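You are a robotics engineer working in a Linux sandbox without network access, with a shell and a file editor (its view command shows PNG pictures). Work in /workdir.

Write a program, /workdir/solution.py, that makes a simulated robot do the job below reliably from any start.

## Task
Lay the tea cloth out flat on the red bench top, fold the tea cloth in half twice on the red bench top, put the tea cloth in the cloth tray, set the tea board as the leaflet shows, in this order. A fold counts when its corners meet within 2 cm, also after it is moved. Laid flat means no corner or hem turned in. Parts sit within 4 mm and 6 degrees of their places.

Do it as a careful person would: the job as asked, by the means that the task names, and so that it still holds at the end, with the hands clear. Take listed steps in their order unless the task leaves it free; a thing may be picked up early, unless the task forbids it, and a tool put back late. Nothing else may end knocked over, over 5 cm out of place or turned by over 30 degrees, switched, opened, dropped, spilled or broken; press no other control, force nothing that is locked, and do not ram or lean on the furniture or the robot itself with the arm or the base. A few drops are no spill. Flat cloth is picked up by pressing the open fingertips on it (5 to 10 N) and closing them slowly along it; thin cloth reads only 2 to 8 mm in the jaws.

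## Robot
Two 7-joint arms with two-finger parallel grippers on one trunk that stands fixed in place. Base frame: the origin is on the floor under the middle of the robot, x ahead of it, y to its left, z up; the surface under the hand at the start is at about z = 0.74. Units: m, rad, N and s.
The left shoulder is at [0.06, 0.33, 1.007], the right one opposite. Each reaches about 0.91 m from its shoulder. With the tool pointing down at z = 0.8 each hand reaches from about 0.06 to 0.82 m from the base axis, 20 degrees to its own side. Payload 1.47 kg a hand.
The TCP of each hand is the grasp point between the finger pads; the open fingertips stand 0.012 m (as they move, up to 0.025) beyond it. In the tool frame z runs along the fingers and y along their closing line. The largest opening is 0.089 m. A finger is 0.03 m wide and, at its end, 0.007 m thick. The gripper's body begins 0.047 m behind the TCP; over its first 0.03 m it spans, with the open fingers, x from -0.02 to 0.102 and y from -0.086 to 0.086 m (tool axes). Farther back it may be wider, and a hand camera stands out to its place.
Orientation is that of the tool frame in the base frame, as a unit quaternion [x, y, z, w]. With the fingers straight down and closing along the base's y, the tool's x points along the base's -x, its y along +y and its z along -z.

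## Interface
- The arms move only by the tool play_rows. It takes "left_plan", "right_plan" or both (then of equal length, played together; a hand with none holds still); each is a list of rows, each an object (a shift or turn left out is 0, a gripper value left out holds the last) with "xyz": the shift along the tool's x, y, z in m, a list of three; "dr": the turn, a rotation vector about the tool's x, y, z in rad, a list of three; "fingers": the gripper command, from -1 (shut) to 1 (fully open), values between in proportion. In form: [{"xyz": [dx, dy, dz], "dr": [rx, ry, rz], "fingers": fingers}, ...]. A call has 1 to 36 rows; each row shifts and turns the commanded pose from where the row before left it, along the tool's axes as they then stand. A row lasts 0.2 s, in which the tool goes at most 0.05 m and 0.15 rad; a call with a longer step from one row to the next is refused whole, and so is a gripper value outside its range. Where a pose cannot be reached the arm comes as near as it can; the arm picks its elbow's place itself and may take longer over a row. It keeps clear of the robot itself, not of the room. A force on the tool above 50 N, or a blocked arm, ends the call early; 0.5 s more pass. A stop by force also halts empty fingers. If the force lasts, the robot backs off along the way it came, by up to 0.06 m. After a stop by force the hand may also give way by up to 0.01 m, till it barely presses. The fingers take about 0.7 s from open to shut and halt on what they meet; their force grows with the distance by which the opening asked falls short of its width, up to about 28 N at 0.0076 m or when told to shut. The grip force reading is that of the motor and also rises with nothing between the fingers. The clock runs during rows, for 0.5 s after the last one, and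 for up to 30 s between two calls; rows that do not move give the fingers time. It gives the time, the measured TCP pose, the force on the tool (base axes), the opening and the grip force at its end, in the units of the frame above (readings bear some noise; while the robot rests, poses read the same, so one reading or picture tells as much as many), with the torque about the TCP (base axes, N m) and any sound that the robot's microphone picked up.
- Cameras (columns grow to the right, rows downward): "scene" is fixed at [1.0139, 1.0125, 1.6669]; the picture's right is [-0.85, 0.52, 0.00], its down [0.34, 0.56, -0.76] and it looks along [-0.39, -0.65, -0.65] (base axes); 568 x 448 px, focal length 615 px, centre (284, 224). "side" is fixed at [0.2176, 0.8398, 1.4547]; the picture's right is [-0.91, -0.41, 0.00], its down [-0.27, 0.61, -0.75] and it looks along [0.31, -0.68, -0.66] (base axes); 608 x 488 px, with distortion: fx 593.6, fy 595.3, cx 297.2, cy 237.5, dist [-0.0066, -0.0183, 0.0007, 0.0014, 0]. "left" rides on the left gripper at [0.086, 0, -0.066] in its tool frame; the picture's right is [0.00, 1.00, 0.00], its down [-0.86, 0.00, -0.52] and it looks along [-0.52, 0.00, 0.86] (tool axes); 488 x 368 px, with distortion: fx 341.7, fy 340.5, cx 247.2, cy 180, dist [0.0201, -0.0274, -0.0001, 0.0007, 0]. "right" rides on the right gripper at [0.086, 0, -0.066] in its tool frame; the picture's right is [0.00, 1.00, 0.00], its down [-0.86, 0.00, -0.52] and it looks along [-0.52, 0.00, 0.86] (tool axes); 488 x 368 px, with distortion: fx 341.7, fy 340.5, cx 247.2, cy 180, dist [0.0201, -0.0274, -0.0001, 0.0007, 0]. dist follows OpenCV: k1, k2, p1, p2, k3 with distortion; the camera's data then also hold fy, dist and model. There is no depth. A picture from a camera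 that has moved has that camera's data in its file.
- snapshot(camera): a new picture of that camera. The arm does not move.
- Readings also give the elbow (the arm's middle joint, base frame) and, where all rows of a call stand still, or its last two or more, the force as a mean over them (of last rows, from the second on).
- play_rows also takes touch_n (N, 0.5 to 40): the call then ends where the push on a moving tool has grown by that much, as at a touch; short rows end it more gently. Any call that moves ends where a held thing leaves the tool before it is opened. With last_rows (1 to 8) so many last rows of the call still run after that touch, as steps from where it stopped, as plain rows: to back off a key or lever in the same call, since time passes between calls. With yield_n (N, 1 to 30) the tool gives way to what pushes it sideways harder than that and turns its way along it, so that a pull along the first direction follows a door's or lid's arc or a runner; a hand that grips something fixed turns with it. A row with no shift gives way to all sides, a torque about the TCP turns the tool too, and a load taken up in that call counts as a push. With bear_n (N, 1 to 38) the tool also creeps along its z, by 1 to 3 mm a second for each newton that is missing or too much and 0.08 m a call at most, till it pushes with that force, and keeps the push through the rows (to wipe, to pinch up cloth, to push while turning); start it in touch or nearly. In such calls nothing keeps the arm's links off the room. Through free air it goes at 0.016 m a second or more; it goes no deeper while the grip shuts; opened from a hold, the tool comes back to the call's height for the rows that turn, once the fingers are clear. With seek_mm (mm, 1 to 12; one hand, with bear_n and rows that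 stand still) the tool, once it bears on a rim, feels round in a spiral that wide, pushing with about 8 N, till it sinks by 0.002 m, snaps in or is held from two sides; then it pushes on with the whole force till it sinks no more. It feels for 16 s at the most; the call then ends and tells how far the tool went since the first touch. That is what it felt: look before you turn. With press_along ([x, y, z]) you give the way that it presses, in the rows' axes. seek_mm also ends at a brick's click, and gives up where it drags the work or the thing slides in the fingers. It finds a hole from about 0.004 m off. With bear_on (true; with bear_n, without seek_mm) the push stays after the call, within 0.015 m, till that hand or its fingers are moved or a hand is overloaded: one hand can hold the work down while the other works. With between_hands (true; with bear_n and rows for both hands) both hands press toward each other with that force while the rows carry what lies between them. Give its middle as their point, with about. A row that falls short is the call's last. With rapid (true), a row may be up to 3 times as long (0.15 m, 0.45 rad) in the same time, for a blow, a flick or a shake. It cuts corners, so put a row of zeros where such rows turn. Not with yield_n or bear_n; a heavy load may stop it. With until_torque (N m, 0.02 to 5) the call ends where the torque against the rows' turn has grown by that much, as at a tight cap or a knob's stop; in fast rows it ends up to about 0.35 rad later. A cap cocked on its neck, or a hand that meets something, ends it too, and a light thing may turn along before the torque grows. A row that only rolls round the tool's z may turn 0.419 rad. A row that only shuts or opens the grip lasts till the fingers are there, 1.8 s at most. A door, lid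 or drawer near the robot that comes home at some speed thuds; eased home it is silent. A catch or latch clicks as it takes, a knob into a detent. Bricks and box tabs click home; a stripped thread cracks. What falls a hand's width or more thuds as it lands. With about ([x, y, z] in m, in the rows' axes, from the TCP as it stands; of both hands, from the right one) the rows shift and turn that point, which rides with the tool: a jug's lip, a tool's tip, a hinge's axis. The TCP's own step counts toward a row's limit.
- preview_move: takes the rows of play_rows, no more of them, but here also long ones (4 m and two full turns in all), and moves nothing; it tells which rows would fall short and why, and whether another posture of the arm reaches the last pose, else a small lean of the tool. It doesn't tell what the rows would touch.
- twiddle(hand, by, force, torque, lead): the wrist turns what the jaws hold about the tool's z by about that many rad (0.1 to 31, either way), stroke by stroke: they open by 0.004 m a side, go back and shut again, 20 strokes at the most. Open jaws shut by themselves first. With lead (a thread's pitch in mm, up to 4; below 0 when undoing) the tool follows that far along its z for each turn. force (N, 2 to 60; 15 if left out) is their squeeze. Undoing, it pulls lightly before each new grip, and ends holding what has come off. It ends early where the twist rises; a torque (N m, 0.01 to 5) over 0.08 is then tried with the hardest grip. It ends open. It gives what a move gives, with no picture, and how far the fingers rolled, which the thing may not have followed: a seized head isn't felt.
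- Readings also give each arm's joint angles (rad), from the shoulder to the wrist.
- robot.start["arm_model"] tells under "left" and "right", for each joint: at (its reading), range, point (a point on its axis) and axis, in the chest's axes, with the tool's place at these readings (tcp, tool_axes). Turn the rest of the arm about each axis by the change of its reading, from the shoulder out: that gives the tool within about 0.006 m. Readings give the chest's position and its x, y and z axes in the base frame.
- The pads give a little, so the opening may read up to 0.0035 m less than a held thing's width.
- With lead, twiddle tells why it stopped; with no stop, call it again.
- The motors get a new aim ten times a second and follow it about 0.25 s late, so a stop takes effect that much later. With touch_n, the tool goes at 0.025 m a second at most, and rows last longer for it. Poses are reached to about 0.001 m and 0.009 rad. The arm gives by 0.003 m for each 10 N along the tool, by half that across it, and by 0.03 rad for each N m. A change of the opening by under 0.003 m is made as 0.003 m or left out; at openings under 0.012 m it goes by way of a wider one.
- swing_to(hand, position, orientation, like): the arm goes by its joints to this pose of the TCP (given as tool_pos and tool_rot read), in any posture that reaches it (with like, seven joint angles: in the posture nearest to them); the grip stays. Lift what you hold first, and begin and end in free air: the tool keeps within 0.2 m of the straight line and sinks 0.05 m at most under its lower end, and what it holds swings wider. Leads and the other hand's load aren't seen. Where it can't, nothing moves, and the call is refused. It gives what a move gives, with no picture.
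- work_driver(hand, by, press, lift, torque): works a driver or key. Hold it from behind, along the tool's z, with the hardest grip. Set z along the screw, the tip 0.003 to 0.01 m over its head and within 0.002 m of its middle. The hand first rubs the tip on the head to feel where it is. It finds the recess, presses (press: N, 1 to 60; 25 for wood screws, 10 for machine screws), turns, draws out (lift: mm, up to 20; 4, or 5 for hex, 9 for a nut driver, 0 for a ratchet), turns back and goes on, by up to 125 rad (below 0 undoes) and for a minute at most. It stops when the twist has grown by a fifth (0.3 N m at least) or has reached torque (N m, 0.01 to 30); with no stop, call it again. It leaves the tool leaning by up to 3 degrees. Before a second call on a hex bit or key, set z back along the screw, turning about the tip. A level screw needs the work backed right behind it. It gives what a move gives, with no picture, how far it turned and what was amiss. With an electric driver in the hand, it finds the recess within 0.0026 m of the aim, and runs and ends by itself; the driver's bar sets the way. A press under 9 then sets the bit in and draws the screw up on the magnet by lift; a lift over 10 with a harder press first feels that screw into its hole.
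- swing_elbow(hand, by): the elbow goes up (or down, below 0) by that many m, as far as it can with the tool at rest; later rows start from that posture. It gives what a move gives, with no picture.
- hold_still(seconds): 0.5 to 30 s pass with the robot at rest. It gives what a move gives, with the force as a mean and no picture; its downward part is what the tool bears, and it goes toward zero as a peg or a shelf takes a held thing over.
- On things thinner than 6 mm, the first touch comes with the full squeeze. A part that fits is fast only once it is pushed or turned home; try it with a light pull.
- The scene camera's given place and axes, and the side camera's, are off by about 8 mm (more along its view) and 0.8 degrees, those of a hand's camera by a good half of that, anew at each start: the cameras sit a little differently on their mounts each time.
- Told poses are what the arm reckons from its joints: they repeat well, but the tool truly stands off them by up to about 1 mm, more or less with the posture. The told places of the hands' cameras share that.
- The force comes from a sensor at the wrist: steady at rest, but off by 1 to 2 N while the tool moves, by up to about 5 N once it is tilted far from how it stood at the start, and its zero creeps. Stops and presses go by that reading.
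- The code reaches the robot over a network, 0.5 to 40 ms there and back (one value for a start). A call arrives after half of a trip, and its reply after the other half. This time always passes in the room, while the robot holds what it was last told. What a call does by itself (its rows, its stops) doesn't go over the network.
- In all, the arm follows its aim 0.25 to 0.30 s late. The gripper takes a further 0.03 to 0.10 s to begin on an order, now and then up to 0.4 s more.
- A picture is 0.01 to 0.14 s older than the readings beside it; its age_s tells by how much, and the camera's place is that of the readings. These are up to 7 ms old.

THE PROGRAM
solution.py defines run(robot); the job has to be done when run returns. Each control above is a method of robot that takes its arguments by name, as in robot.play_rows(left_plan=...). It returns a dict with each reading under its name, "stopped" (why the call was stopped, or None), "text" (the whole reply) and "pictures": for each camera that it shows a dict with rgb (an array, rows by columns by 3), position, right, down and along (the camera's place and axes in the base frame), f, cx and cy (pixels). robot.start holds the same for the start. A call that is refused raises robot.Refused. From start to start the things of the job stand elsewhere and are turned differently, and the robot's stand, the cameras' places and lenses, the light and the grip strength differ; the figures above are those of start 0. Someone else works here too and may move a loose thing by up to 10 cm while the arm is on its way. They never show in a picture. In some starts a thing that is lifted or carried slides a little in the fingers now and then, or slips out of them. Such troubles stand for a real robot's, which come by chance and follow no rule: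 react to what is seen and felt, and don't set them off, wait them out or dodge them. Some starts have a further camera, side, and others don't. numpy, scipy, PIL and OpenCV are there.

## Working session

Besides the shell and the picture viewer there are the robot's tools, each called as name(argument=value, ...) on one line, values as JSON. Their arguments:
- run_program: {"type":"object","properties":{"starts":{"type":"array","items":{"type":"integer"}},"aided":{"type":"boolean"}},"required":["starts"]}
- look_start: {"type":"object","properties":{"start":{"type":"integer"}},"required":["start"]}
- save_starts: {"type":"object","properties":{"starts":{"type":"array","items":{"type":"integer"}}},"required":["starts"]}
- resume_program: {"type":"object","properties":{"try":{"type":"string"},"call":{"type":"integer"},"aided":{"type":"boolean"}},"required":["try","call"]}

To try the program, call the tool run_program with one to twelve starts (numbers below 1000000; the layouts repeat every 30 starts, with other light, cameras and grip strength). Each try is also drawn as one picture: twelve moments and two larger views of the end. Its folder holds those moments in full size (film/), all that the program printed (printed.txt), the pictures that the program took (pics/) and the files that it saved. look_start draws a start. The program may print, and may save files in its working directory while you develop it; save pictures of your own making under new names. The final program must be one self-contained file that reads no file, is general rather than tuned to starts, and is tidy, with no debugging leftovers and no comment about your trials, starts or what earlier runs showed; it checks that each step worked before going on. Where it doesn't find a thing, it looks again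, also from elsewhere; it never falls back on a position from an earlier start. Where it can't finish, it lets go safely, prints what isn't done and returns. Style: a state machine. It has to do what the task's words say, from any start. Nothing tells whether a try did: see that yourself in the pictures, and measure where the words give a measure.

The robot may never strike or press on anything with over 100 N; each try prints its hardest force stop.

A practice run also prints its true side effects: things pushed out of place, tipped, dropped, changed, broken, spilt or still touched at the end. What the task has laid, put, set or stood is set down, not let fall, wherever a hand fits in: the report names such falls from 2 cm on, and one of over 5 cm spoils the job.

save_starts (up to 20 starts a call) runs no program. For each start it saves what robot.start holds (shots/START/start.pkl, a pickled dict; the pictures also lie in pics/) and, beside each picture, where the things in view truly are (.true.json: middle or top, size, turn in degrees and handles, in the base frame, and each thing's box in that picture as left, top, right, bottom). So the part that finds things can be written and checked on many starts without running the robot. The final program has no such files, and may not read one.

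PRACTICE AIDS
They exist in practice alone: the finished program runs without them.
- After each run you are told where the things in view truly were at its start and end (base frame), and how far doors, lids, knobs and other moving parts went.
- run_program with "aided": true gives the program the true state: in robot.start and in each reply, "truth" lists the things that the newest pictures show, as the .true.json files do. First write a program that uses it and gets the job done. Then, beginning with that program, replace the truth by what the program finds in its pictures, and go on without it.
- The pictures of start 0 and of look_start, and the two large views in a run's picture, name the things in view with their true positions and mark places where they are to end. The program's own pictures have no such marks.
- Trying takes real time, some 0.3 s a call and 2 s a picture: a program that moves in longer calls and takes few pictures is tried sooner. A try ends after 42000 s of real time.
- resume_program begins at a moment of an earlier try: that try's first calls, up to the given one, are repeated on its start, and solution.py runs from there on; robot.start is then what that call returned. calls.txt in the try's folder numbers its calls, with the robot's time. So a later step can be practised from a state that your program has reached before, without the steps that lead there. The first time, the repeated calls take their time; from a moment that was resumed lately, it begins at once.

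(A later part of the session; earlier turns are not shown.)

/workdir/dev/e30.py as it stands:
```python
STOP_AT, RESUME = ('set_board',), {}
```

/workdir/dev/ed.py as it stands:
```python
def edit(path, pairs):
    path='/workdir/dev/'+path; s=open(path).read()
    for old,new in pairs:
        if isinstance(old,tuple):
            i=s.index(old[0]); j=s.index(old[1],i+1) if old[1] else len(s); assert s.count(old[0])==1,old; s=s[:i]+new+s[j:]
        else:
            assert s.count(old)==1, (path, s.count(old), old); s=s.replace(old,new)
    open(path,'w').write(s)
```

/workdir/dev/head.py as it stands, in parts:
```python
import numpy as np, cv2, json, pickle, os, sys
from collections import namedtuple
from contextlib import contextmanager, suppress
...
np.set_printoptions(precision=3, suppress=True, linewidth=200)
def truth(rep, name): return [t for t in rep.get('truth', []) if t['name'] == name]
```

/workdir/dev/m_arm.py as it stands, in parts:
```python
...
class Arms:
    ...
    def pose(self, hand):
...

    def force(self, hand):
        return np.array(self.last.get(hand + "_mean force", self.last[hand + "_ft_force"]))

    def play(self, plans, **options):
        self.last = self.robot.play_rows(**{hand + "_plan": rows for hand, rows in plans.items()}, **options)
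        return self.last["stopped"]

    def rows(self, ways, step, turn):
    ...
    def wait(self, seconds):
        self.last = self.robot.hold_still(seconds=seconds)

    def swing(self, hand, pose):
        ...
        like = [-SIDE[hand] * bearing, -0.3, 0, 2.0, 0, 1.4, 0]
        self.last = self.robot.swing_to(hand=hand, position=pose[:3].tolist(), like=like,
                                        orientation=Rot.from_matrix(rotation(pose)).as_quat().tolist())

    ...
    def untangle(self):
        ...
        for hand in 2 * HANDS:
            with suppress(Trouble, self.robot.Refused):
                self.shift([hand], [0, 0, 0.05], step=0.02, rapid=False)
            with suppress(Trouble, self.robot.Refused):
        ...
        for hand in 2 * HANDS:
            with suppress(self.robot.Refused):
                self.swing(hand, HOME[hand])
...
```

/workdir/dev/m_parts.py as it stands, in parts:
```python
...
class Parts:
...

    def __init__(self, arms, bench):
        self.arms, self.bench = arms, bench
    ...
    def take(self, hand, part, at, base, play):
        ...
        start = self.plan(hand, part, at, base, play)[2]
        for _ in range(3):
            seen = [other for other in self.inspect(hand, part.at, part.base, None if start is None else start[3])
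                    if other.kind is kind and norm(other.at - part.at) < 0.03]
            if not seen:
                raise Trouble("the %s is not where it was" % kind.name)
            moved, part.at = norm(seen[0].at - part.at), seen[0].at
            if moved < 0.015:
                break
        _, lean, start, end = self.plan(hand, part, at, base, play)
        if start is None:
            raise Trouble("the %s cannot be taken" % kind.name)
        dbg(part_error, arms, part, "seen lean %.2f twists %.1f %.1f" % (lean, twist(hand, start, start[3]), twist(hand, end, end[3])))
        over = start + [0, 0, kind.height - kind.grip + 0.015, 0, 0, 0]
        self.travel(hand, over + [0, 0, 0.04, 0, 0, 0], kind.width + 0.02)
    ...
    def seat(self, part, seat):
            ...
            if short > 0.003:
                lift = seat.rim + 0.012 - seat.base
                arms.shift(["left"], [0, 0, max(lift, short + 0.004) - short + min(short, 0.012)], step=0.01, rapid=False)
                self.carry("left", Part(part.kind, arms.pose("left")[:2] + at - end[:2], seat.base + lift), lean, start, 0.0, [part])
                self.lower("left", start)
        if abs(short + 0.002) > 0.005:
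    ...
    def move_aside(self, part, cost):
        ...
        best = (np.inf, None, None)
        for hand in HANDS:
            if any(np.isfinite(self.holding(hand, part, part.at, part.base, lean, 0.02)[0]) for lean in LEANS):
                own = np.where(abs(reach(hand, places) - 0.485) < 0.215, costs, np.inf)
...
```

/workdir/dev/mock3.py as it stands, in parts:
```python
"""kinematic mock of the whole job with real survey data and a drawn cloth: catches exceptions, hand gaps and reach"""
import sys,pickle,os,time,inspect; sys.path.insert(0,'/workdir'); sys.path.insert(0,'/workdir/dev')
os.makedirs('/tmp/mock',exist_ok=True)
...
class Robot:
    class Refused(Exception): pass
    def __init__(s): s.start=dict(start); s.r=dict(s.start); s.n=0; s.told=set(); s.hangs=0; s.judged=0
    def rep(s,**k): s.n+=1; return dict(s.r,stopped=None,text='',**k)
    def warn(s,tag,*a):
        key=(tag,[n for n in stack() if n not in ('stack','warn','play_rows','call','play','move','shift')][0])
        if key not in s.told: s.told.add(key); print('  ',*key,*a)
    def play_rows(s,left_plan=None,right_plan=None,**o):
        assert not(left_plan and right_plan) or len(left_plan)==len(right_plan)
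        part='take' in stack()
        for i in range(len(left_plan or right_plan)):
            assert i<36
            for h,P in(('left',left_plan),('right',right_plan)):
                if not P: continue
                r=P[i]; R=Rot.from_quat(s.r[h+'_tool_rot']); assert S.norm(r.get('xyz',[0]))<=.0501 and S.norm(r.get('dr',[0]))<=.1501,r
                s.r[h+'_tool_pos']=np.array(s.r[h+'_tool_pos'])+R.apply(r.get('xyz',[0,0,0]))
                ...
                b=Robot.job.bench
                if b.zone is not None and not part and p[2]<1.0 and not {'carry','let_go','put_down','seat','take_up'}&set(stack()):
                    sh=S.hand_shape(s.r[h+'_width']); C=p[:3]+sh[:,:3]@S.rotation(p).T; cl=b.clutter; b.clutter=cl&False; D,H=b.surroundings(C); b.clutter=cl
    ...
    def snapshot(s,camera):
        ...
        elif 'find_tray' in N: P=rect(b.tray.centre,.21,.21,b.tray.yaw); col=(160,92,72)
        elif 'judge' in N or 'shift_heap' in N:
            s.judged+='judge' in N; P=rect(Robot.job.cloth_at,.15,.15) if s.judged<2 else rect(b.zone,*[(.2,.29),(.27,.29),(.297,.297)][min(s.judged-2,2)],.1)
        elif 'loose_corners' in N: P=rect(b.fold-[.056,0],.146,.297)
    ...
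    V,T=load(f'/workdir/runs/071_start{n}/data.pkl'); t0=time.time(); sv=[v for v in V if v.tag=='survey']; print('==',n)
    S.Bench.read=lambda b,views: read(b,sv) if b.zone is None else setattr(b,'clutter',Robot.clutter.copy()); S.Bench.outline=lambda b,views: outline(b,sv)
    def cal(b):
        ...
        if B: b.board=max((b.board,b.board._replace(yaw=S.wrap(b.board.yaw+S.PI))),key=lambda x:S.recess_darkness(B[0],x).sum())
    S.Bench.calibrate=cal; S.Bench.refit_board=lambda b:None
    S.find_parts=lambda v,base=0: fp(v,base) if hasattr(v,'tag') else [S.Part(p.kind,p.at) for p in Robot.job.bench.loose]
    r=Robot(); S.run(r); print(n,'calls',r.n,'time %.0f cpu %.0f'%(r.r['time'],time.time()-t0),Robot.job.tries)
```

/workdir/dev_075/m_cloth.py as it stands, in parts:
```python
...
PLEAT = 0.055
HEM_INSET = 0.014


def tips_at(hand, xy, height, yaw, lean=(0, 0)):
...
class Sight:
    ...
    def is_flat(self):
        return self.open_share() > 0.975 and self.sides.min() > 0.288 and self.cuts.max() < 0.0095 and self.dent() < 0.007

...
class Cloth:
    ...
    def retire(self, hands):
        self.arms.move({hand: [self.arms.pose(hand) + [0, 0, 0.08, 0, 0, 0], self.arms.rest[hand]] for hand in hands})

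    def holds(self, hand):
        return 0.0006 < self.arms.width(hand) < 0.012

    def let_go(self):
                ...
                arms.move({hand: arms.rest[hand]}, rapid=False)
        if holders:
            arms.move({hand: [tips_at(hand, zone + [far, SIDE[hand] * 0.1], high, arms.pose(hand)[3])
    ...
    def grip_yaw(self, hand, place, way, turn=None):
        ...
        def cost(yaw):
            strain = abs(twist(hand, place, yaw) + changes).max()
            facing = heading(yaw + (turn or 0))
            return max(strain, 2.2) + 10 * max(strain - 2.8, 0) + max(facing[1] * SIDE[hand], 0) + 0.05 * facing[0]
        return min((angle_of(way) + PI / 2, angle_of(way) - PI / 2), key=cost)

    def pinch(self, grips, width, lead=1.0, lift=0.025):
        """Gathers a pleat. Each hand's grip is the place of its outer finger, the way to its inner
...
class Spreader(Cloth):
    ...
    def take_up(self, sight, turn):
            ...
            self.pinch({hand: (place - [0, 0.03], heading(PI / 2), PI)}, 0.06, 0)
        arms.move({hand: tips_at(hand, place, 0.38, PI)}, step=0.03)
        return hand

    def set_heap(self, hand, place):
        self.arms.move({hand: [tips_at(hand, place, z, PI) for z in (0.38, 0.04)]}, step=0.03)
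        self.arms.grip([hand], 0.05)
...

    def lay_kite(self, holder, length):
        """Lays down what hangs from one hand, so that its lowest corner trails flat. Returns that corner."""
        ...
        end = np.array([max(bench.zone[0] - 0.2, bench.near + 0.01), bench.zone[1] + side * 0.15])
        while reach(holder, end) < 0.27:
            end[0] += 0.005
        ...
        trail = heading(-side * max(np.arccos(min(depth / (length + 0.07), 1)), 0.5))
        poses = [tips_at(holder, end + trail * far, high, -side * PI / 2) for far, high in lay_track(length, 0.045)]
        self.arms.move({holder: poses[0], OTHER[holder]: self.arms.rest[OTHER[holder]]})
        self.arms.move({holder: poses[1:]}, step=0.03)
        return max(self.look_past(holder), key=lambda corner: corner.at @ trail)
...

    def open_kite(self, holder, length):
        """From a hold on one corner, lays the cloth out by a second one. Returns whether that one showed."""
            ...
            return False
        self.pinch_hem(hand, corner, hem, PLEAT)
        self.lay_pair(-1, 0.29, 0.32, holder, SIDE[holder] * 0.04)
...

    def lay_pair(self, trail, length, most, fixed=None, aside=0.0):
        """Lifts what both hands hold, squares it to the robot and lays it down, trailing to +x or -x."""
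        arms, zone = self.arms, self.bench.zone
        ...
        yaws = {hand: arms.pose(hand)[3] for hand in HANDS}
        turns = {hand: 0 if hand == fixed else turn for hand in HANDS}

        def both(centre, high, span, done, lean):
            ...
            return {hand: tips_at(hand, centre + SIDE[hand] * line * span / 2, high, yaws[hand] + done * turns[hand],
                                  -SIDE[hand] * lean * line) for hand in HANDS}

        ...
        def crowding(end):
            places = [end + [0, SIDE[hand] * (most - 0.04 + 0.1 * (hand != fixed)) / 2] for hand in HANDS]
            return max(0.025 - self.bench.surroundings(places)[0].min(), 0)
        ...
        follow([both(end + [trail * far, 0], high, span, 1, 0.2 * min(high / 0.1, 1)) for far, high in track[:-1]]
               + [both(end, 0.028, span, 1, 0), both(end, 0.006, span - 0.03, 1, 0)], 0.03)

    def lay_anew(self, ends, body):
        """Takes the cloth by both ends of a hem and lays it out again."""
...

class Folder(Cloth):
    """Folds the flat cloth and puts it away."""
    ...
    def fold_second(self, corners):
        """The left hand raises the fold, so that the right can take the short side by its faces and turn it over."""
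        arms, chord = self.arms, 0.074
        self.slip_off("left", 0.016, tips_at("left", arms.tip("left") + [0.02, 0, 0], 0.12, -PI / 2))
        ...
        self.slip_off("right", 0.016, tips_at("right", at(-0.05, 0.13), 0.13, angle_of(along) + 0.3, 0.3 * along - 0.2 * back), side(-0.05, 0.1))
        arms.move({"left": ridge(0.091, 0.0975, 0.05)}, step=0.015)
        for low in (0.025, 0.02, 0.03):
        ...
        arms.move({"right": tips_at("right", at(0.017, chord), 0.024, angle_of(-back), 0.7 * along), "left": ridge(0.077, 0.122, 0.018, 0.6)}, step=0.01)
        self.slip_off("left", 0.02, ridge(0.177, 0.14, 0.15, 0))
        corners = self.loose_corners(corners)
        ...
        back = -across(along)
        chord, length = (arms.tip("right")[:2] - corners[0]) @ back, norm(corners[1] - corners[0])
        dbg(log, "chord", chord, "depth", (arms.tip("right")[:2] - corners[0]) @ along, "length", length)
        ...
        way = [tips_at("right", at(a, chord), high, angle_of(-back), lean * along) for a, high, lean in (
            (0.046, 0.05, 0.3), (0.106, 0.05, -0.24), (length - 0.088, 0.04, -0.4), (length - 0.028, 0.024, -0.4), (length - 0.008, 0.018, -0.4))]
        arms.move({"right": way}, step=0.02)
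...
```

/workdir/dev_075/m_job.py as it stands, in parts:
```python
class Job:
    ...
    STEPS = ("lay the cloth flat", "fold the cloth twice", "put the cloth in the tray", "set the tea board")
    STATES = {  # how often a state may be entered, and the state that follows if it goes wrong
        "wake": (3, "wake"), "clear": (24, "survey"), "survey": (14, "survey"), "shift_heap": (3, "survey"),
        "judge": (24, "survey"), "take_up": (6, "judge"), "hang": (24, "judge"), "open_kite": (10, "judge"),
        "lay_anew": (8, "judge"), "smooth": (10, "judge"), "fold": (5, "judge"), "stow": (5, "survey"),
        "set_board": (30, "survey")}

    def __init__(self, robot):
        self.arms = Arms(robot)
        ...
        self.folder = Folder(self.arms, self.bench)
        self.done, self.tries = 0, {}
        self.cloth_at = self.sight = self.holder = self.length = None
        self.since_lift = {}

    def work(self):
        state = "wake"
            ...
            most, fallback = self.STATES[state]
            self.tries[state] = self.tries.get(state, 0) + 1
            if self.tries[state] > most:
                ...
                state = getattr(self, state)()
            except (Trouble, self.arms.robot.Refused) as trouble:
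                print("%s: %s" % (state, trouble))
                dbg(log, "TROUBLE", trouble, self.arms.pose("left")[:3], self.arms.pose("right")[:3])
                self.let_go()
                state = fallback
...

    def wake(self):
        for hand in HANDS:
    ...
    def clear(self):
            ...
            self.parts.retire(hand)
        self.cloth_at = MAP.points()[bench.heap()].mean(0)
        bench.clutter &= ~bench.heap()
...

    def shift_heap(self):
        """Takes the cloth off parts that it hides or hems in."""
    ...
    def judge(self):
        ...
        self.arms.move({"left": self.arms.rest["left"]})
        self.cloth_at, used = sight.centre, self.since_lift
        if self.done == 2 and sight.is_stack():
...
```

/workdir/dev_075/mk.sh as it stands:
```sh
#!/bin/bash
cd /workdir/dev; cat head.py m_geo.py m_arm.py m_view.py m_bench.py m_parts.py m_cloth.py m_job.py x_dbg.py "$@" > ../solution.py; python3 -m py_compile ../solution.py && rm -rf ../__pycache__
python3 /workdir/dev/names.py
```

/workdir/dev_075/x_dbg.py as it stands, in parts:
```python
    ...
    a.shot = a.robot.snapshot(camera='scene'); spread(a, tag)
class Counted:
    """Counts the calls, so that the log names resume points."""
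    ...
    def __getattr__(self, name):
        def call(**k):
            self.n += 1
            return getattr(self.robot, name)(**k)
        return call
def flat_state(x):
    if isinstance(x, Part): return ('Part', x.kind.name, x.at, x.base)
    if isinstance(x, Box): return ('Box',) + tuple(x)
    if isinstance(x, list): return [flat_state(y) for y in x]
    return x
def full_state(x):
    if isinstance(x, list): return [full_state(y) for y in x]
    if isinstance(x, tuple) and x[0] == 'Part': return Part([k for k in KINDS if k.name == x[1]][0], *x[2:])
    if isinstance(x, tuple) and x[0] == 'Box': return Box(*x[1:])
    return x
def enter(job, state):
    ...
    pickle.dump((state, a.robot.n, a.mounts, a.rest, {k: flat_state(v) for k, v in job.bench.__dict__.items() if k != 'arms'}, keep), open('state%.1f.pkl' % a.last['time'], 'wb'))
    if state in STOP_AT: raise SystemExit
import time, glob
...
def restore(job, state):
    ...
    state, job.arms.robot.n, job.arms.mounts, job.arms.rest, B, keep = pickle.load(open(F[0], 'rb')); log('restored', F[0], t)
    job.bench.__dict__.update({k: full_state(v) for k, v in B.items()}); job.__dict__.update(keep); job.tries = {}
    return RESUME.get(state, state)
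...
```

```bash
cd /workdir; python3 - <<'Q'
import sys; sys.path.insert(0,'dev'); from ed import edit
edit('m_parts.py',[
('''                lift = seat.rim + 0.012 - seat.base
                arms.shift(["left"], [0, 0, max(lift, short + 0.004) - short + min(short, 0.012)], step=0.01, rapid=False)
                self.carry("left", Part(part.kind, arms.pose("left")[:2] + at - end[:2], seat.base + lift), lean, start, 0.0, [part])
''','''                arms.shift(["left"], [0, 0, seat.rim + 0.008 - seat.base], step=0.01)
                self.carry("left", Part(part.kind, at, seat.rim + 0.008), lean, start, 0.0, [part])
''')])
edit('m_arm.py',[
('''    def play(self, plans, **options):
        self.last = self.robot.play_rows(**{hand + "_plan": rows for hand, rows in plans.items()}, **options)
        return self.last["stopped"]
''','''    def call(self, control, **arguments):
        try:
            self.last = control(**arguments)
        except self.robot.Refused as refusal:
            raise Trouble("a call was refused: %s" % refusal) from None
        return self.last["stopped"]

    def play(self, plans, **options):
        return self.call(self.robot.play_rows, **{hand + "_plan": rows for hand, rows in plans.items()}, **options)
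'''),
('self.last = self.robot.hold_still(seconds=seconds)','self.call(self.robot.hold_still, seconds=seconds)'),
('''        self.last = self.robot.swing_to(hand=hand, position=pose[:3].tolist(), like=like,
                                        orientation=Rot.from_matrix(rotation(pose)).as_quat().tolist())''',
'''        self.call(self.robot.swing_to, hand=hand, position=pose[:3].tolist(), like=like,
                  orientation=Rot.from_matrix(rotation(pose)).as_quat().tolist())'''),
('''            with suppress(Trouble, self.robot.Refused):
                self.shift([hand], [0, 0, 0.05]''','''            with suppress(Trouble):
                self.shift([hand], [0, 0, 0.05]'''),
('with suppress(Trouble, self.robot.Refused):','with suppress(Trouble):'),
('with suppress(self.robot.Refused):','with suppress(Trouble):'),
(('    def force(self, hand):','    def call('),''),
])
edit('m_cloth.py',[
('''        return self.open_share() > 0.975 and self.sides.min() > 0.288 and self.cuts.max() < 0.0095 and self.dent() < 0.007''',
 '''        return self.open_share() > 0.97 and self.sides.min() > 0.285 and self.cuts.max() < BLUNT and self.dent() < 0.008'''),
('HEM_INSET = 0.014\n','HEM_INSET = 0.014\nBLUNT = 0.0105\n'),
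('''        self.arms.move({hand: [self.arms.pose(hand) + [0, 0, 0.08, 0, 0, 0], self.arms.rest[hand]] for hand in hands})
''','''        self.arms.move({hand: [self.arms.pose(hand) + [0, 0, 0.08, 0, 0, 0], self.arms.rest[hand]] for hand in hands})
        for hand in hands:
            self.arms.straighten(hand)
'''),
(('        for hand in HANDS:\n            if hand not in holders','        if holders:'),'''        away = [hand for hand in HANDS if hand not in holders and norm(arms.pose(hand)[:3] - arms.rest[hand][:3]) > 0.03]
        for hand in away:
            arms.grip([hand], np.clip(arms.width(hand) + 0.02, 0.05, OPEN))
        for hand in sorted(away, key=lambda hand: -arms.pose(hand)[0]):
            arms.shift([hand], [0, 0, max(BENCH_Z + 0.16 - arms.pose(hand)[2], 0)], step=0.02, rapid=False)
            arms.move({hand: arms.rest[hand]}, rapid=False)
'''),
('''            facing = heading(yaw + (turn or 0))
            return max(strain, 2.2) + 10 * max(strain - 2.8, 0) + max(facing[1] * SIDE[hand], 0) + 0.05 * facing[0]
''','''            facing = heading(yaw + (turn or 0))
            distances, heights = self.bench.surroundings(place - 0.09 * heading(yaw))
            return (max(strain, 2.2) + 10 * max(strain - 2.8, 0) + max(facing[1] * SIDE[hand], 0) + 0.05 * facing[0]
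                    + 100 * max(0.045 - distances[heights > 0.07].min(), 0))
'''),
('''    def pinch(self, grips, width''','''    def strain(self, places, yaws):
        """How hard it is for both hands to work at these places at once."""
        gap = min(arm_gap({hand: tips_at(hand, places[hand], z, yaws[hand]) for hand in HANDS}) for z in (0, 0.12))
        return 10 * sum(max(reach(hand, places[hand]) - 0.66, 0) for hand in HANDS) + 100 * max(0.01 - gap, 0)

    def pinch(self, grips, width'''),
('''        arms.move({hand: tips_at(hand, place, 0.38, PI)}, step=0.03)
        return hand''','''        arms.move({hand: [tips_at(hand, place, 0.42, PI), self.hang(hand, 0.42)]}, step=0.03)
        return hand'''),
('''for z in (0.38, 0.04)]}, step=0.03)''','''for z in (0.42, 0.04)]}, step=0.03)'''),
('''    def lay_kite(self, holder, length):''','''    def hoist(self, holder):
        self.arms.move({holder: self.hang(holder, 0.44), OTHER[holder]: self.arms.rest[OTHER[holder]]})
        if self.arms.askew(holder):
            self.arms.swing(holder, self.hang(holder, 0.44))
        if not self.holds(holder):
            raise Trouble("the cloth has left the hand")

    def lay_kite(self, holder, length, turn):'''),
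('while reach(holder, end) < 0.27:','while reach(holder, end) < 0.29:'),
('''-side * PI / 2) for far, high in lay_track(length, 0.045)]
        self.arms.move({holder: poses[0], OTHER[holder]: self.arms.rest[OTHER[holder]]})
''','''-side * (PI / 2 + turn)) for far, high in lay_track(length, 0.045)]
        self.hoist(holder)
        self.arms.move({holder: poses[0]})
'''),
(('    def open_kite(self','        self.pinch_hem(hand, corner, hem, PLEAT)'),'''    def side_corner(self, holder):
        """The corner that lies a hem's length from a hand, and the number of that hem; or None."""
        held, found = self.arms.tip(holder)[:2], []
        for corner in self.look_past(holder):
            aims = [hem.way @ unit(held - corner.at) for hem in corner.hems]
            hem = int(np.argmax(aims))
            if (0.2 < norm(held - corner.at) < 0.325 and corner.skew < 0.35 and aims[hem] > 0.8
                    and corner.hems[hem].length > 0.07 and corner.hems[1 - hem].length > 0.025):
                found.append((corner, hem))
        return max(found, key=lambda option: option[0].at[0], default=None)

    def open_kite(self, holder, length, turn, least):
        """From a hold on one corner, lays the cloth out by a second one. Returns whether that one showed.
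        It goes on only if the trailing corner has a straight hem of the least length."""
        hand = OTHER[holder]
        corner = self.lay_kite(holder, length, turn)
        hem = int(corner.hems[1].length > corner.hems[0].length)
        dbg(log, "kite", turn, [h.length for h in corner.hems])
        if corner.hems[hem].length < least:
            return False
        self.pinch_hem(hand, corner, hem, 0.07, np.clip(corner.hems[hem].length - 0.085, 0, 0.05))
        self.lay_pair(1, 0.255, 0.42, holder)
        self.unpinch([hand])
        self.retire([hand])
        found = self.side_corner(holder)
        if not found:
            return False
        corner, hem = found
'''),
('''    def lay_pair(self, trail, length, most, fixed=None, aside=0.0):
        """Lifts what both hands hold, squares it to the robot and lays it down, trailing to +x or -x."""''',
'''    def lay_pair(self, trail, length, most, holder=None, aside=0.0, tilt=0.0):
        """Lifts what both hands hold, squares it to the robot and lays it down, trailing to +x or -x. A holder has
        a corner, not a pleat. With a tilt the fingers lean after the cloth, and stay above the bench."""'''),
('''        turns = {hand: 0 if hand == fixed else turn for hand in HANDS}
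''','''        turns = {hand: twist(hand, zone, -SIDE[hand] * PI / 2) - twist(hand, zone, yaws[hand]) if hand == holder else turn for hand in HANDS}
'''),
('''                                  -SIDE[hand] * lean * line) for hand in HANDS}''','''                                  -SIDE[hand] * lean * line + [trail * tilt * done, 0]) for hand in HANDS}'''),
('(hand != fixed)','(hand != holder)'),
('''               + [both(end, 0.028, span, 1, 0), both(end, 0.006, span - 0.03, 1, 0)], 0.03)''',
 '''               + ([] if tilt else [both(end, 0.028, span, 1, 0), both(end, 0.006, span - 0.03, 1, 0)]), 0.03)'''),
(('    def lay_anew(self','class Folder('),'''    def take_hem(self, ends, body, skip):
        """Pinches a hem near both its ends. Returns the way in which the cloth trails if it keeps the same face up."""
        options = []
        for left, right in (ends, ends[::-1]):
            line = unit(left - right)
            turn = wrap(PI / 2 - angle_of(line))
            side = np.sign(across(line) @ (body - left))
            places = {hand: corner + side * HEM_INSET * across(line) - SIDE[hand] * skip * line for hand, corner in zip(HANDS, (left, right))}
            yaws = {hand: self.grip_yaw(hand, places[hand], line, turn) for hand in HANDS}
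            grips = {hand: (places[hand], -SIDE[hand] * line, yaws[hand]) for hand in HANDS}
            options.append((abs(turn) + self.strain({hand: places[hand] - SIDE[hand] * PLEAT * line for hand in HANDS}, yaws), grips, -side))
        cost, grips, trail = min(options, key=lambda option: option[0])
        dbg(log, "hem cost %.2f" % cost)
        if cost > 6.5:
            raise Trouble("the arms have no room at that hem")
        self.pinch(grips, PLEAT)
        return trail

    def lay_anew(self, ends, body):
        """Takes the cloth by both ends of a hem and lays it out again."""
        trail = self.take_hem(ends, body, 0.008)
        self.lay_pair(trail, 0.285, norm(self.arms.tip("left") - self.arms.tip("right")) + 0.03)
        self.unpinch(HANDS)
        self.retire(HANDS)

    def turn_over(self, sight):
        """Takes the far hem and lays the cloth toward the robot, so that a corner that was turned under comes on top."""
        far = np.argmax(sight.middles[:, 0])
        self.take_hem((sight.quad[far], sight.quad[far - 1]), sight.centre, 0.015)
        self.lay_pair(1, 0.285, norm(self.arms.tip("left") - self.arms.tip("right")) + 0.03, tilt=0.65)
        self.arms.grip(HANDS, 0.025)
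        self.arms.shift(HANDS, [-0.03, 0, 0.03], step=0.02, rapid=False)
        self.retire(HANDS)

    def pull_apart(self, tips, cuts):
        """Presses near two opposite corners and draws them apart. If one is blunt, that hand goes on,
        just clear of the cloth, and turns out the flap that may lie on top."""
        arms = self.arms
        insets = 0.035 + 2 * np.maximum(cuts - 0.005, 0)
        options = []
        for order in ((0, 1), (1, 0)):
            ends = dict(zip(HANDS, order))
            outward = {hand: unit(tips[end] - tips[1 - end]) for hand, end in ends.items()}
            places = {hand: tips[end] - insets[end] * outward[hand] for hand, end in ends.items()}
            yaws = {hand: self.grip_yaw(hand, places[hand], outward[hand]) for hand in HANDS}
            options.append((self.strain(places, yaws) - outward["left"][1], ends, outward, places, yaws))
        _, ends, outward, places, yaws = min(options, key=lambda option: option[0])
        arms.move({hand: [tips_at(hand, places[hand], z, yaws[hand]) for z in (0.1, 0.025)] for hand in HANDS}, width=0.014)
        for hand in HANDS:
            arms.shift([hand], [0, 0, -0.033], step=0.005, touch_n=2)
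        pull = np.clip(0.43 - norm(tips[0] - tips[1]), 0.014, 0.09) / 2
        count = int(pull / 0.004) + 1
        arms.nudge({hand: [np.zeros(3)] + [np.r_[outward[hand] * pull / count, 0]] * count for hand in HANDS}, bear_n=4)
        sweeper = max(HANDS, key=lambda hand: cuts[ends[hand]])
        dbg(st, arms, "pulled")
        if cuts[ends[sweeper]] > 0.008:
            count = int((insets[ends[sweeper]] - pull + 0.012) / 0.008) + 1
            arms.nudge({sweeper: [np.array([0, 0, 0.001])] * 3 + [np.r_[0.008 * outward[sweeper], 0]] * count})
            dbg(st, arms, "swept", [sweeper])
        arms.nudge({hand: [np.array([0, 0, z]) for z in (0.0007,) * 5 + (0.01, 0.02)] for hand in HANDS})
        self.retire(HANDS)

    def smooth(self, sight):
        """Draws out both diagonals, the one with the blunter corner last."""
        for i in sorted((0, 1), key=lambda i: sight.cuts[i::2].max()):
            self.pull_apart(sight.tips[i::2], sight.cuts[i::2])


'''),
(('        arms.move({"left": ridge(0.091, 0.0975, 0.05)}','        self.slip_off("left", 0.02, ridge(0.177'),'''        arms.move({"left": ridge(0.091, 0.0975, 0.054)}, step=0.015)
        for low in (0.022, 0.018, 0.027):
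            arms.move({"right": side(-0.04, 0.04)}, width=0.04)
            dbg(side_shot, arms, "right", "raised")
            arms.move({"right": [side(-0.02, low), side(depth, low)]}, step=0.01)
            arms.grip(["right"], 0)
            dbg(st, arms, "side", ["right"])
            if arms.width("right") > min(arms.width("left"), 0.0025) - 0.00025:
                break
            arms.grip(["right"], 0.04)
            arms.move({"right": side(-0.02, low)}, step=0.01, rapid=False)
        else:
            raise Trouble("the short side was not taken whole")
        arms.move({"right": tips_at("right", at(depth, chord), 0.024, angle_of(-back), 0.7 * along), "left": ridge(0.077, 0.122, 0.018, 0.6)}, step=0.01)
'''),
('arms, chord = self.arms, 0.074','arms, chord, depth = self.arms, 0.074, 0.026'),
('''(arms.tip("right")[:2] - corners[0]) @ back, norm(corners[1] - corners[0])''','''(arms.tip("right")[:2] - corners[0]) @ back + 0.005, norm(corners[1] - corners[0])'''),
('''(0.046, 0.05, 0.3), (0.106, 0.05, -0.24), (length - 0.088, 0.04, -0.4), (length - 0.028, 0.024, -0.4), (length - 0.008, 0.018, -0.4))]''',
 '''(0.054, 0.05, 0.3), (0.11, 0.05, -0.24), (length - 0.09, 0.04, -0.4), (length - 0.031, 0.024, -0.4), (length - 0.011, 0.018, -0.4))]'''),
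])
edit('m_job.py',[
(('    STATES = {','    def __init__'),'''    STATES = {  # how often a state may be entered, and the state that follows if it goes wrong
        "wake": (3, "wake"), "clear": (30, "survey"), "survey": (20, "survey"), "shift_heap": (3, "survey"),
        "judge": (70, "survey"), "take_up": (9, "judge"), "hang": (36, "judge"), "open_kite": (30, "judge"),
        "lay_anew": (14, "judge"), "turn_over": (8, "judge"), "smooth": (36, "judge"), "fold": (7, "judge"),
        "stow": (7, "survey"), "judge_tray": (10, "survey"), "set_board": (40, "survey")}

'''),
('''        self.since_lift = {}

    def work''','''        self.lately = Counter()

    def work'''),
('self.done, self.tries = 0, {}','self.done, self.tries = 0, Counter()'),
('self.tries[state] = self.tries.get(state, 0) + 1','self.tries[state] += 1\n            self.lately[state] += 1'),
('''            except (Trouble, self.arms.robot.Refused) as trouble:
                print("%s: %s" % (state, trouble))
                dbg(log, "TROUBLE", trouble, self.arms.pose("left")[:3], self.arms.pose("right")[:3])
''','''            except (Trouble, ValueError) as trouble:
                print("%s: %s" % (state, trouble))
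                dbg(trouble_log, self, trouble)
'''),
(('        for _ in range(3):\n            try:','    def wake('),'''        for _ in range(3):
            try:
                if self.bench.zone is not None:
                    self.spreader.let_go()
                for hand in HANDS:
                    self.arms.straighten(hand)
                return
            except Trouble as trouble:
                dbg(log, "TROUBLE in let_go", trouble)
                print("letting go: %s" % trouble)
                self.arms.untangle()

'''),
(('        self.cloth_at = MAP.points()[bench.heap()]','    def shift_heap('),'''        self.cloth_at = bench.heap()
        if self.cloth_at is None:
            return "judge_tray"
        hidden = len(bench.loose) < len(SEATS) and not self.tries["take_up"] and not self.tries["shift_heap"]
        return "shift_heap" if blocking or hidden else "judge"

'''),
(('        self.cloth_at, used = sight.centre',None),'''        self.cloth_at, lately = sight.centre, self.lately
        if self.done == 2 and sight.is_stack():
            return "stow"
        self.done = int(sight.is_flat())
        if self.done:
            return "fold"
        if sight.open_share() > 0.8 and sight.cuts.max() < 0.035 and norm(sight.centre - self.bench.zone) < 0.08:
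            if lately["smooth"] < 2 + (sight.open_share() > 0.9) + (sight.cuts.max() < BLUNT):
                return "smooth"
            if sight.open_share() > 0.93 and sight.cuts.max() > BLUNT and lately["turn_over"] < 2:
                return "turn_over"
        return "lay_anew" if sight.best_hem() and lately["lay_anew"] < 3 else "take_up"

    def take_up(self):
        self.lately.clear()
        self.done, self.length, self.cloth_at = 0, 0.0, self.bench.zone
        self.holder = self.spreader.take_up(self.sight, 2.4 * self.tries["take_up"])
        return "hang"

    def hang(self):
        """Passes the cloth from hand to hand by its lowest tip, till it hangs from a corner."""
        tip = self.spreader.hanging_tip(self.holder, 0.43 if self.length else 0.35)
        self.length = -tip[2]
        if self.length > 0.315:
            return "open_kite"
        self.holder = self.spreader.take_tip(self.holder, tip)
        return "hang"

    def open_kite(self):
        before = self.lately["open_kite"] - 1
        if before == 5:
            raise Trouble("the cloth does not open from this corner")
        opened = self.spreader.open_kite(self.holder, self.length, (0, PI, PI / 2)[before % 3], 0.1 if before < 3 else 0)
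        return "judge" if opened else "open_kite"

    def lay_anew(self):
        self.lately["smooth"], self.cloth_at = 0, self.bench.zone
        self.spreader.lay_anew(self.sight.best_hem(), self.sight.centre)
        return "judge"

    def turn_over(self):
        self.lately["smooth"], self.cloth_at = 0, self.bench.zone
        self.spreader.turn_over(self.sight)
        return "judge"

    def smooth(self):
        self.spreader.smooth(self.sight)
        return "judge"

    def fold(self):
        self.lately.clear()
        self.cloth_at = self.folder.fold_second(self.folder.fold_first(self.sight))
        sight = self.folder.look("left", self.cloth_at, 0.35, 0.008)
        dbg(corner_shots, self, sight, "bench")
        if not sight.is_stack():
            raise Trouble("the folds are not clean")
        self.done = 2
        return "stow"

    def stow(self):
        self.bench.find_tray()
        self.folder.stow(self.folder.look("left", self.cloth_at, 0.35, 0.008))
        return "judge_tray"

    def judge_tray(self):
        """Looks whether the cloth lies in the tray as it was folded; if not, it is taken out again."""
        tray = self.bench.tray
        self.sight = self.folder.look("left", tray.centre, 0.35, 0.013, tray)
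        dbg(corner_shots, self, self.sight, "tray")
        self.arms.move({"left": self.arms.rest["left"]})
        if self.done < 2 or not self.sight.is_stack() or tray.distance(self.sight.edge).max() > 0:
            return "take_up"
        self.done = 3
        return "survey"

    def set_board(self):
        """Checks the board, and brings the next part of the leaflet nearer to it or sets it."""
        bench = self.bench
        view = self.parts.review_board()
        seat = next((seat for seat in SEATS if seat not in bench.seated), None)
        if seat is None:
            self.done = 4
            return None
        bench.loose = [part for part in bench.loose if not part.base]
        bench.loose += self.parts.strays(view, seat)
        parts = sorted((part for part in bench.loose if part.kind is seat.kind), key=lambda part: (-part.base, norm(part.at - bench.board.centre)))
        if not parts:
            raise Trouble("the %s is not in view" % seat.kind.name)
        if not self.parts.bring_near(parts[0], seat):
            self.parts.seat(parts[0], seat)
        return "set_board"
'''),
])
edit('head.py',[('from collections import namedtuple','from collections import Counter, namedtuple')])
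edit('x_dbg.py',[
('class Counted:','''def trouble_log(job, e):
    a = job.arms; log('TROUBLE', e, a.pose('left')[:3], a.pose('right')[:3], 'call', a.robot.n)
    if not isinstance(e, Trouble):
        import traceback; log(traceback.format_exc()[-700:])
def save_board(P, v):
    pickle.dump((v.__dict__, tuple(P.bench.board), P.arms.shot.get('truth')), open('board%02d.pkl' % len(P.bench.seated), 'wb'))
def corner_shots(job, sight, tag):
    a = job.arms; t = truth(a.shot, 'tea cloth')
    if not t or not CORNER_SHOTS: return
    C = np.array(t[0]['own_corners']); c = sight.quad[np.argmin(norm(sight.quad - C.mean(0)[:2]))]; out = []
    for turn in (0, 0.6, -0.6):
        yaw = angle_of(sight.centre - c) + turn; p = view_pose(above(c, 0.008), 0.17, yaw, -0.2 if turn else 0.3)
        if in_reach('left', p) and job.parts.gaps([p], OPEN, ())[0] > 0.02:
            a.move({'left': [a.pose('left') * [1, 1, 0, 1, 1, 1] + [0, 0, 1, 0, 0, 0], p * [1, 1, 0, 1, 1, 1] + [0, 0, 1, 0, 0, 0], p]}); v = a.view('left'); out.append((v.__dict__, truth(a.shot, 'tea cloth')))
    a.move({'left': a.pose('left') * [1, 1, 0, 1, 1, 1] + [0, 0, 1.03, 0, 0, 0]})
    pickle.dump((out, sight.quad, C), open('corner_%s%02d.pkl' % (tag, save_o.n), 'wb'))
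class Counted:'''),
('''            self.n += 1
            return getattr(self.robot, name)(**k)
''','''            self.n += 1
            r = getattr(self.robot, name)(**k)
            if 'right_elbow' in r and r['right_elbow'][1] < -0.47: log('ELBOW', self.n, np.array(r['right_elbow']), np.array(r['right_joint angles'][:3]), np.array(r['right_tool_pos']))
            return r
'''),
('''    if isinstance(x, list): return [flat_state(y) for y in x]
''','''    if isinstance(x, list): return [flat_state(y) for y in x]
    if isinstance(x, dict): return {SEATS.index(k): flat_state(y) for k, y in x.items()}
'''),
('''    if isinstance(x, list): return [full_state(y) for y in x]
''','''    if isinstance(x, list): return [full_state(y) for y in x]
    if isinstance(x, dict): return {SEATS[k]: full_state(y) for k, y in x.items()}
'''),
('job.__dict__.update(keep); job.tries = {}','job.__dict__.update(keep); job.tries = Counter(take_up=1); job.lately = Counter(); job.bench.seated = job.bench.seated or {}'),
("    if state in STOP_AT: raise SystemExit","    if state in STOP_AT or a.last['time'] - enter.__dict__.setdefault('s0', a.last['time']) > CAP: raise SystemExit"),
])
Q
echo "STOP_AT, RESUME, CAP, CORNER_SHOTS = (), {}, 1500, False" > dev/e30.py; dev/mk.sh e30.py
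python3 - <<'Q'
import sys; sys.path.insert(0,'/workdir/dev'); from ed import edit
edit('mock3.py',[("S.Bench.refit_board=lambda b:None","S.fit_board=lambda v,b,m,c:(b,m); S.save_board=lambda *a:None; S.Parts.strays=lambda *a:[]"),
("for p in Robot.job.bench.loose]","for p in Robot.job.bench.loose+list(Robot.job.bench.seated.values())]"),
("        part='take' in stack()\n","        part='take' in stack()\n        if 'lower' in stack() and o.get('touch_n') and abs(np.sum([r['xyz'] for r in left_plan or right_plan],0)[2])>.015:\n            h='left' if left_plan else 'right'; s.play2(left_plan,right_plan,part); s.r[h+'_tool_pos']=s.r[h+'_tool_pos']+[0,0,.025]; return dict(s.rep(),stopped='touch')\n        return s.play2(left_plan,right_plan,part)\n    def play2(s,left_plan,right_plan,part):\n"),
("'play_rows','call'","'play_rows','play2','nudge','call'"),("'put_down','seat'","'lower','seat'"),
("s.r=dict(s.start);","s.r=dict(s.start); s.r['left_joint angles']=s.r['right_joint angles']=[0]*7;"),
("elif 'judge' in N or","elif 'judge_tray' in N: P=rect(b.tray.centre,.148,.148)\n        elif 'side_corner' in N: P=rect(p[:2]+[.145,-S.SIDE[o]*.145],.29,.29)\n        elif 'judge' in N or"),
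("(.2,.29),(.27,.29),(.297,.297)][min(s.judged-2,2)]","(.2,.29),(.27,.29),(.297,.297)][min(s.judged-2,2)]"),
("S.Bench.read=lambda b,views: read(b,sv) if b.zone is None else","S.Bench.read=lambda b,views: read(b,sv) if b.zone is None else setattr(b,'clutter',b.clutter&False) if Robot.job.done>2 else"),
])
Q
python3 dev/mock3.py -q 107 120 121 123 2>&1 | cut -c1-330
```

```text
== 107
zone [.525 .   ] near .325 far .76 parts 8
stow yaw 4.71 turn -1.17 lean [. .] trail [-.391  .921]
107 calls 552 time 905 cpu 13 Counter({'set_board': 15, 'clear': 5, 'judge': 4, 'hang': 2, 'wake': 1, 'take_up': 1, 'open_kite': 1, 'lay_anew': 1, 'smooth': 1, 'fold': 1, 'stow': 1, 'judge_tray': 1, 'survey': 1})
== 120
zone [.525 .   ] near .325 far .82 parts 8
stow yaw 4.71 turn .23 lean [. .] trail [-.974 -.225]
120 calls 589 time 960 cpu 12 Counter({'set_board': 16, 'clear': 6, 'judge': 4, 'hang': 2, 'wake': 1, 'take_up': 1, 'open_kite': 1, 'lay_anew': 1, 'smooth': 1, 'fold': 1, 'stow': 1, 'judge_tray': 1, 'survey': 1})
== 121
zone [.48 .  ] near .275 far .8 parts 8
stow yaw 4.71 turn -.09 lean [. .] trail [-.996  .087]
121 calls 510 time 834 cpu 12 Counter({'set_board': 11, 'clear': 8, 'judge': 4, 'hang': 2, 'wake': 1, 'take_up': 1, 'open_kite': 1, 'lay_anew': 1, 'smooth': 1, 'fold': 1, 'stow': 1, 'judge_tray': 1, 'survey': 1})
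== 123
zone [ .47  -.195] near .27 far 1.0 parts 8
stow yaw 4.71 turn -1.38 lean [.028 .01 ] trail [-.191  .982]
123 calls 477 time 813 cpu 12 Counter({'set_board': 10, 'clear': 7, 'judge': 4, 'hang': 2, 'wake': 1, 'take_up': 1, 'open_kite': 1, 'lay_anew': 1, 'smooth': 1, 'fold': 1, 'stow': 1, 'judge_tray': 1, 'survey': 1})
```

```bash
cd /workdir; python3 dev/mock3.py -q 125 131 135 138 139 146 147 149 2>&1 | cut -c1-200 | sed 's/Counter.*set_board/ set_board/; s/, .clear.*//'
```

```text
== 125
zone [.48 .  ] near .275 far .765 parts 8
stow yaw 4.71 turn .16 lean [. .] trail [-.988 -.156]
125 calls 549 time 895 cpu 14  set_board': 12
== 131
zone [ .535 -.05 ] near .335 far .815 parts 7
   HIT left slide_jaws -0.001 height 0.017 [0.422 0.158 0.766 2.2   0.    0.   ]
stow yaw -4.71 turn 1.13 lean [.117 .027] trail [-.423 -.906]
set_board: the pot is not in view
TROUBLE the pot is not in view [.437 .543 1.035] [ .4  -.51  1.08] call 367
set_board: the pot is not in view
TROUBLE the pot is not in view [.437 .543 1.035] [ .4  -.51  1.08] call 394
set_board: the pot is not in view
TROUBLE the pot is not in view [.437 .543 1.035] [ .4  -.51  1.08] call 421
set_board: the pot is not in view
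TROUBLE the pot is not in view [.437 .543 1.035] [ .4  -.51  1.08] call 448
set_board: the pot is not in view
TROUBLE the pot is not in view [.437 .543 1.035] [ .4  -.51  1.08] call 475
set_board: the pot is not in view
TROUBLE the pot is not in view [.437 .543 1.035] [ .4  -.51  1.08] call 502
set_board: the pot is not in view
TROUBLE the pot is not in view [.437 .543 1.035] [ .4  -.51  1.08] call 529
set_board: the pot is not in view
TROUBLE the pot is not in view [.437 .543 1.035] [ .4  -.51  1.08] call 556
set_board: the pot is not in view
TROUBLE the pot is not in view [.437 .543 1.035] [ .4  -.51  1.08] call 583
set_board: the pot is not in view
TROUBLE the pot is not in view [.437 .543 1.035] [ .4  -.51  1.08] call 610
set_board: the pot is not in view
TROUBLE the pot is not in view [.437 .543 1.035] [ .4  -.51  1.08] call 637
set_board: the pot is not in view
TROUBLE the pot is not in view [.437 .543 1.035] [ .4  -.51  1.08] call 664
set_board: the pot is not in view
TROUBLE the pot is not in view [.437 .543 1.035] [ .4  -.51  1.08] call 691
set_board: the pot is not in view
TROUBLE the pot is not in view [.437 .543 1.035] [ .4  -.51  1.08] call 718
set_board: the pot is not in view
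TROUBLE the pot is not in view [.437 .543 1.035] [ .4  -.51  1.08] call 745
set_board: the pot is not in view
TROUBLE the pot is not in view [.437 .543 1.035] [ .4  -.51  1.08] call 772
set_board: the pot is not in view
TROUBLE the pot is not in view [.437 .543 1.035] [ .4  -.51  1.08] call 799
set_board: the pot is not in view
TROUBLE the pot is not in view [.437 .543 1.035] [ .4  -.51  1.08] call 826
set_board: the pot is not in view
TROUBLE the pot is not in view [.437 .543 1.035] [ .4  -.51  1.08] call 853
Not done: set the tea board
131 calls 640 time 909 cpu 12  set_board': 19
== 135
zone [.385 .04 ] near .17 far .61 parts 8
stow yaw 4.71 turn -.08 lean [. .] trail [-.996  .087]
135 calls 545 time 903 cpu 16  set_board': 12
== 138
zone [ .57 -.08] near .375 far .845 parts 8
stow yaw 4.71 turn .02 lean [. .] trail [-1.    -.017]
138 calls 581 time 953 cpu 13  set_board': 15
== 139
zone [.53 .  ] near .33 far .89 parts 8
stow yaw 4.71 turn -.44 lean [.309 .142] trail [-.906  .423]
139 calls 490 time 803 cpu 12  set_board': 10
== 146
zone [ .48  -.085] near .275 far .725 parts 8
stow yaw 4.71 turn -.02 lean [. .] trail [-1.     .017]
146 calls 617 time 994 cpu 14  set_board': 15
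== 147
zone [ .425 -.015] near .225 far .64 parts 8
stow yaw 4.71 turn -.09 lean [. .] trail [-.996  .087]
147 calls 535 time 881 cpu 14  set_board': 13
== 149
zone [ .48 -.12] near .27 far .79 parts 8
stow yaw 4.71 turn -1.76 lean [. .] trail [.191 .982]
149 calls 564 time 919 cpu 13  set_board': 15
```

```bash
cd /workdir; echo "STOP_AT, RESUME, CAP, CORNER_SHOTS = (), {}, 1300, True" > dev/e30.py; dev/mk.sh e30.py
```

```text
(no output)
```

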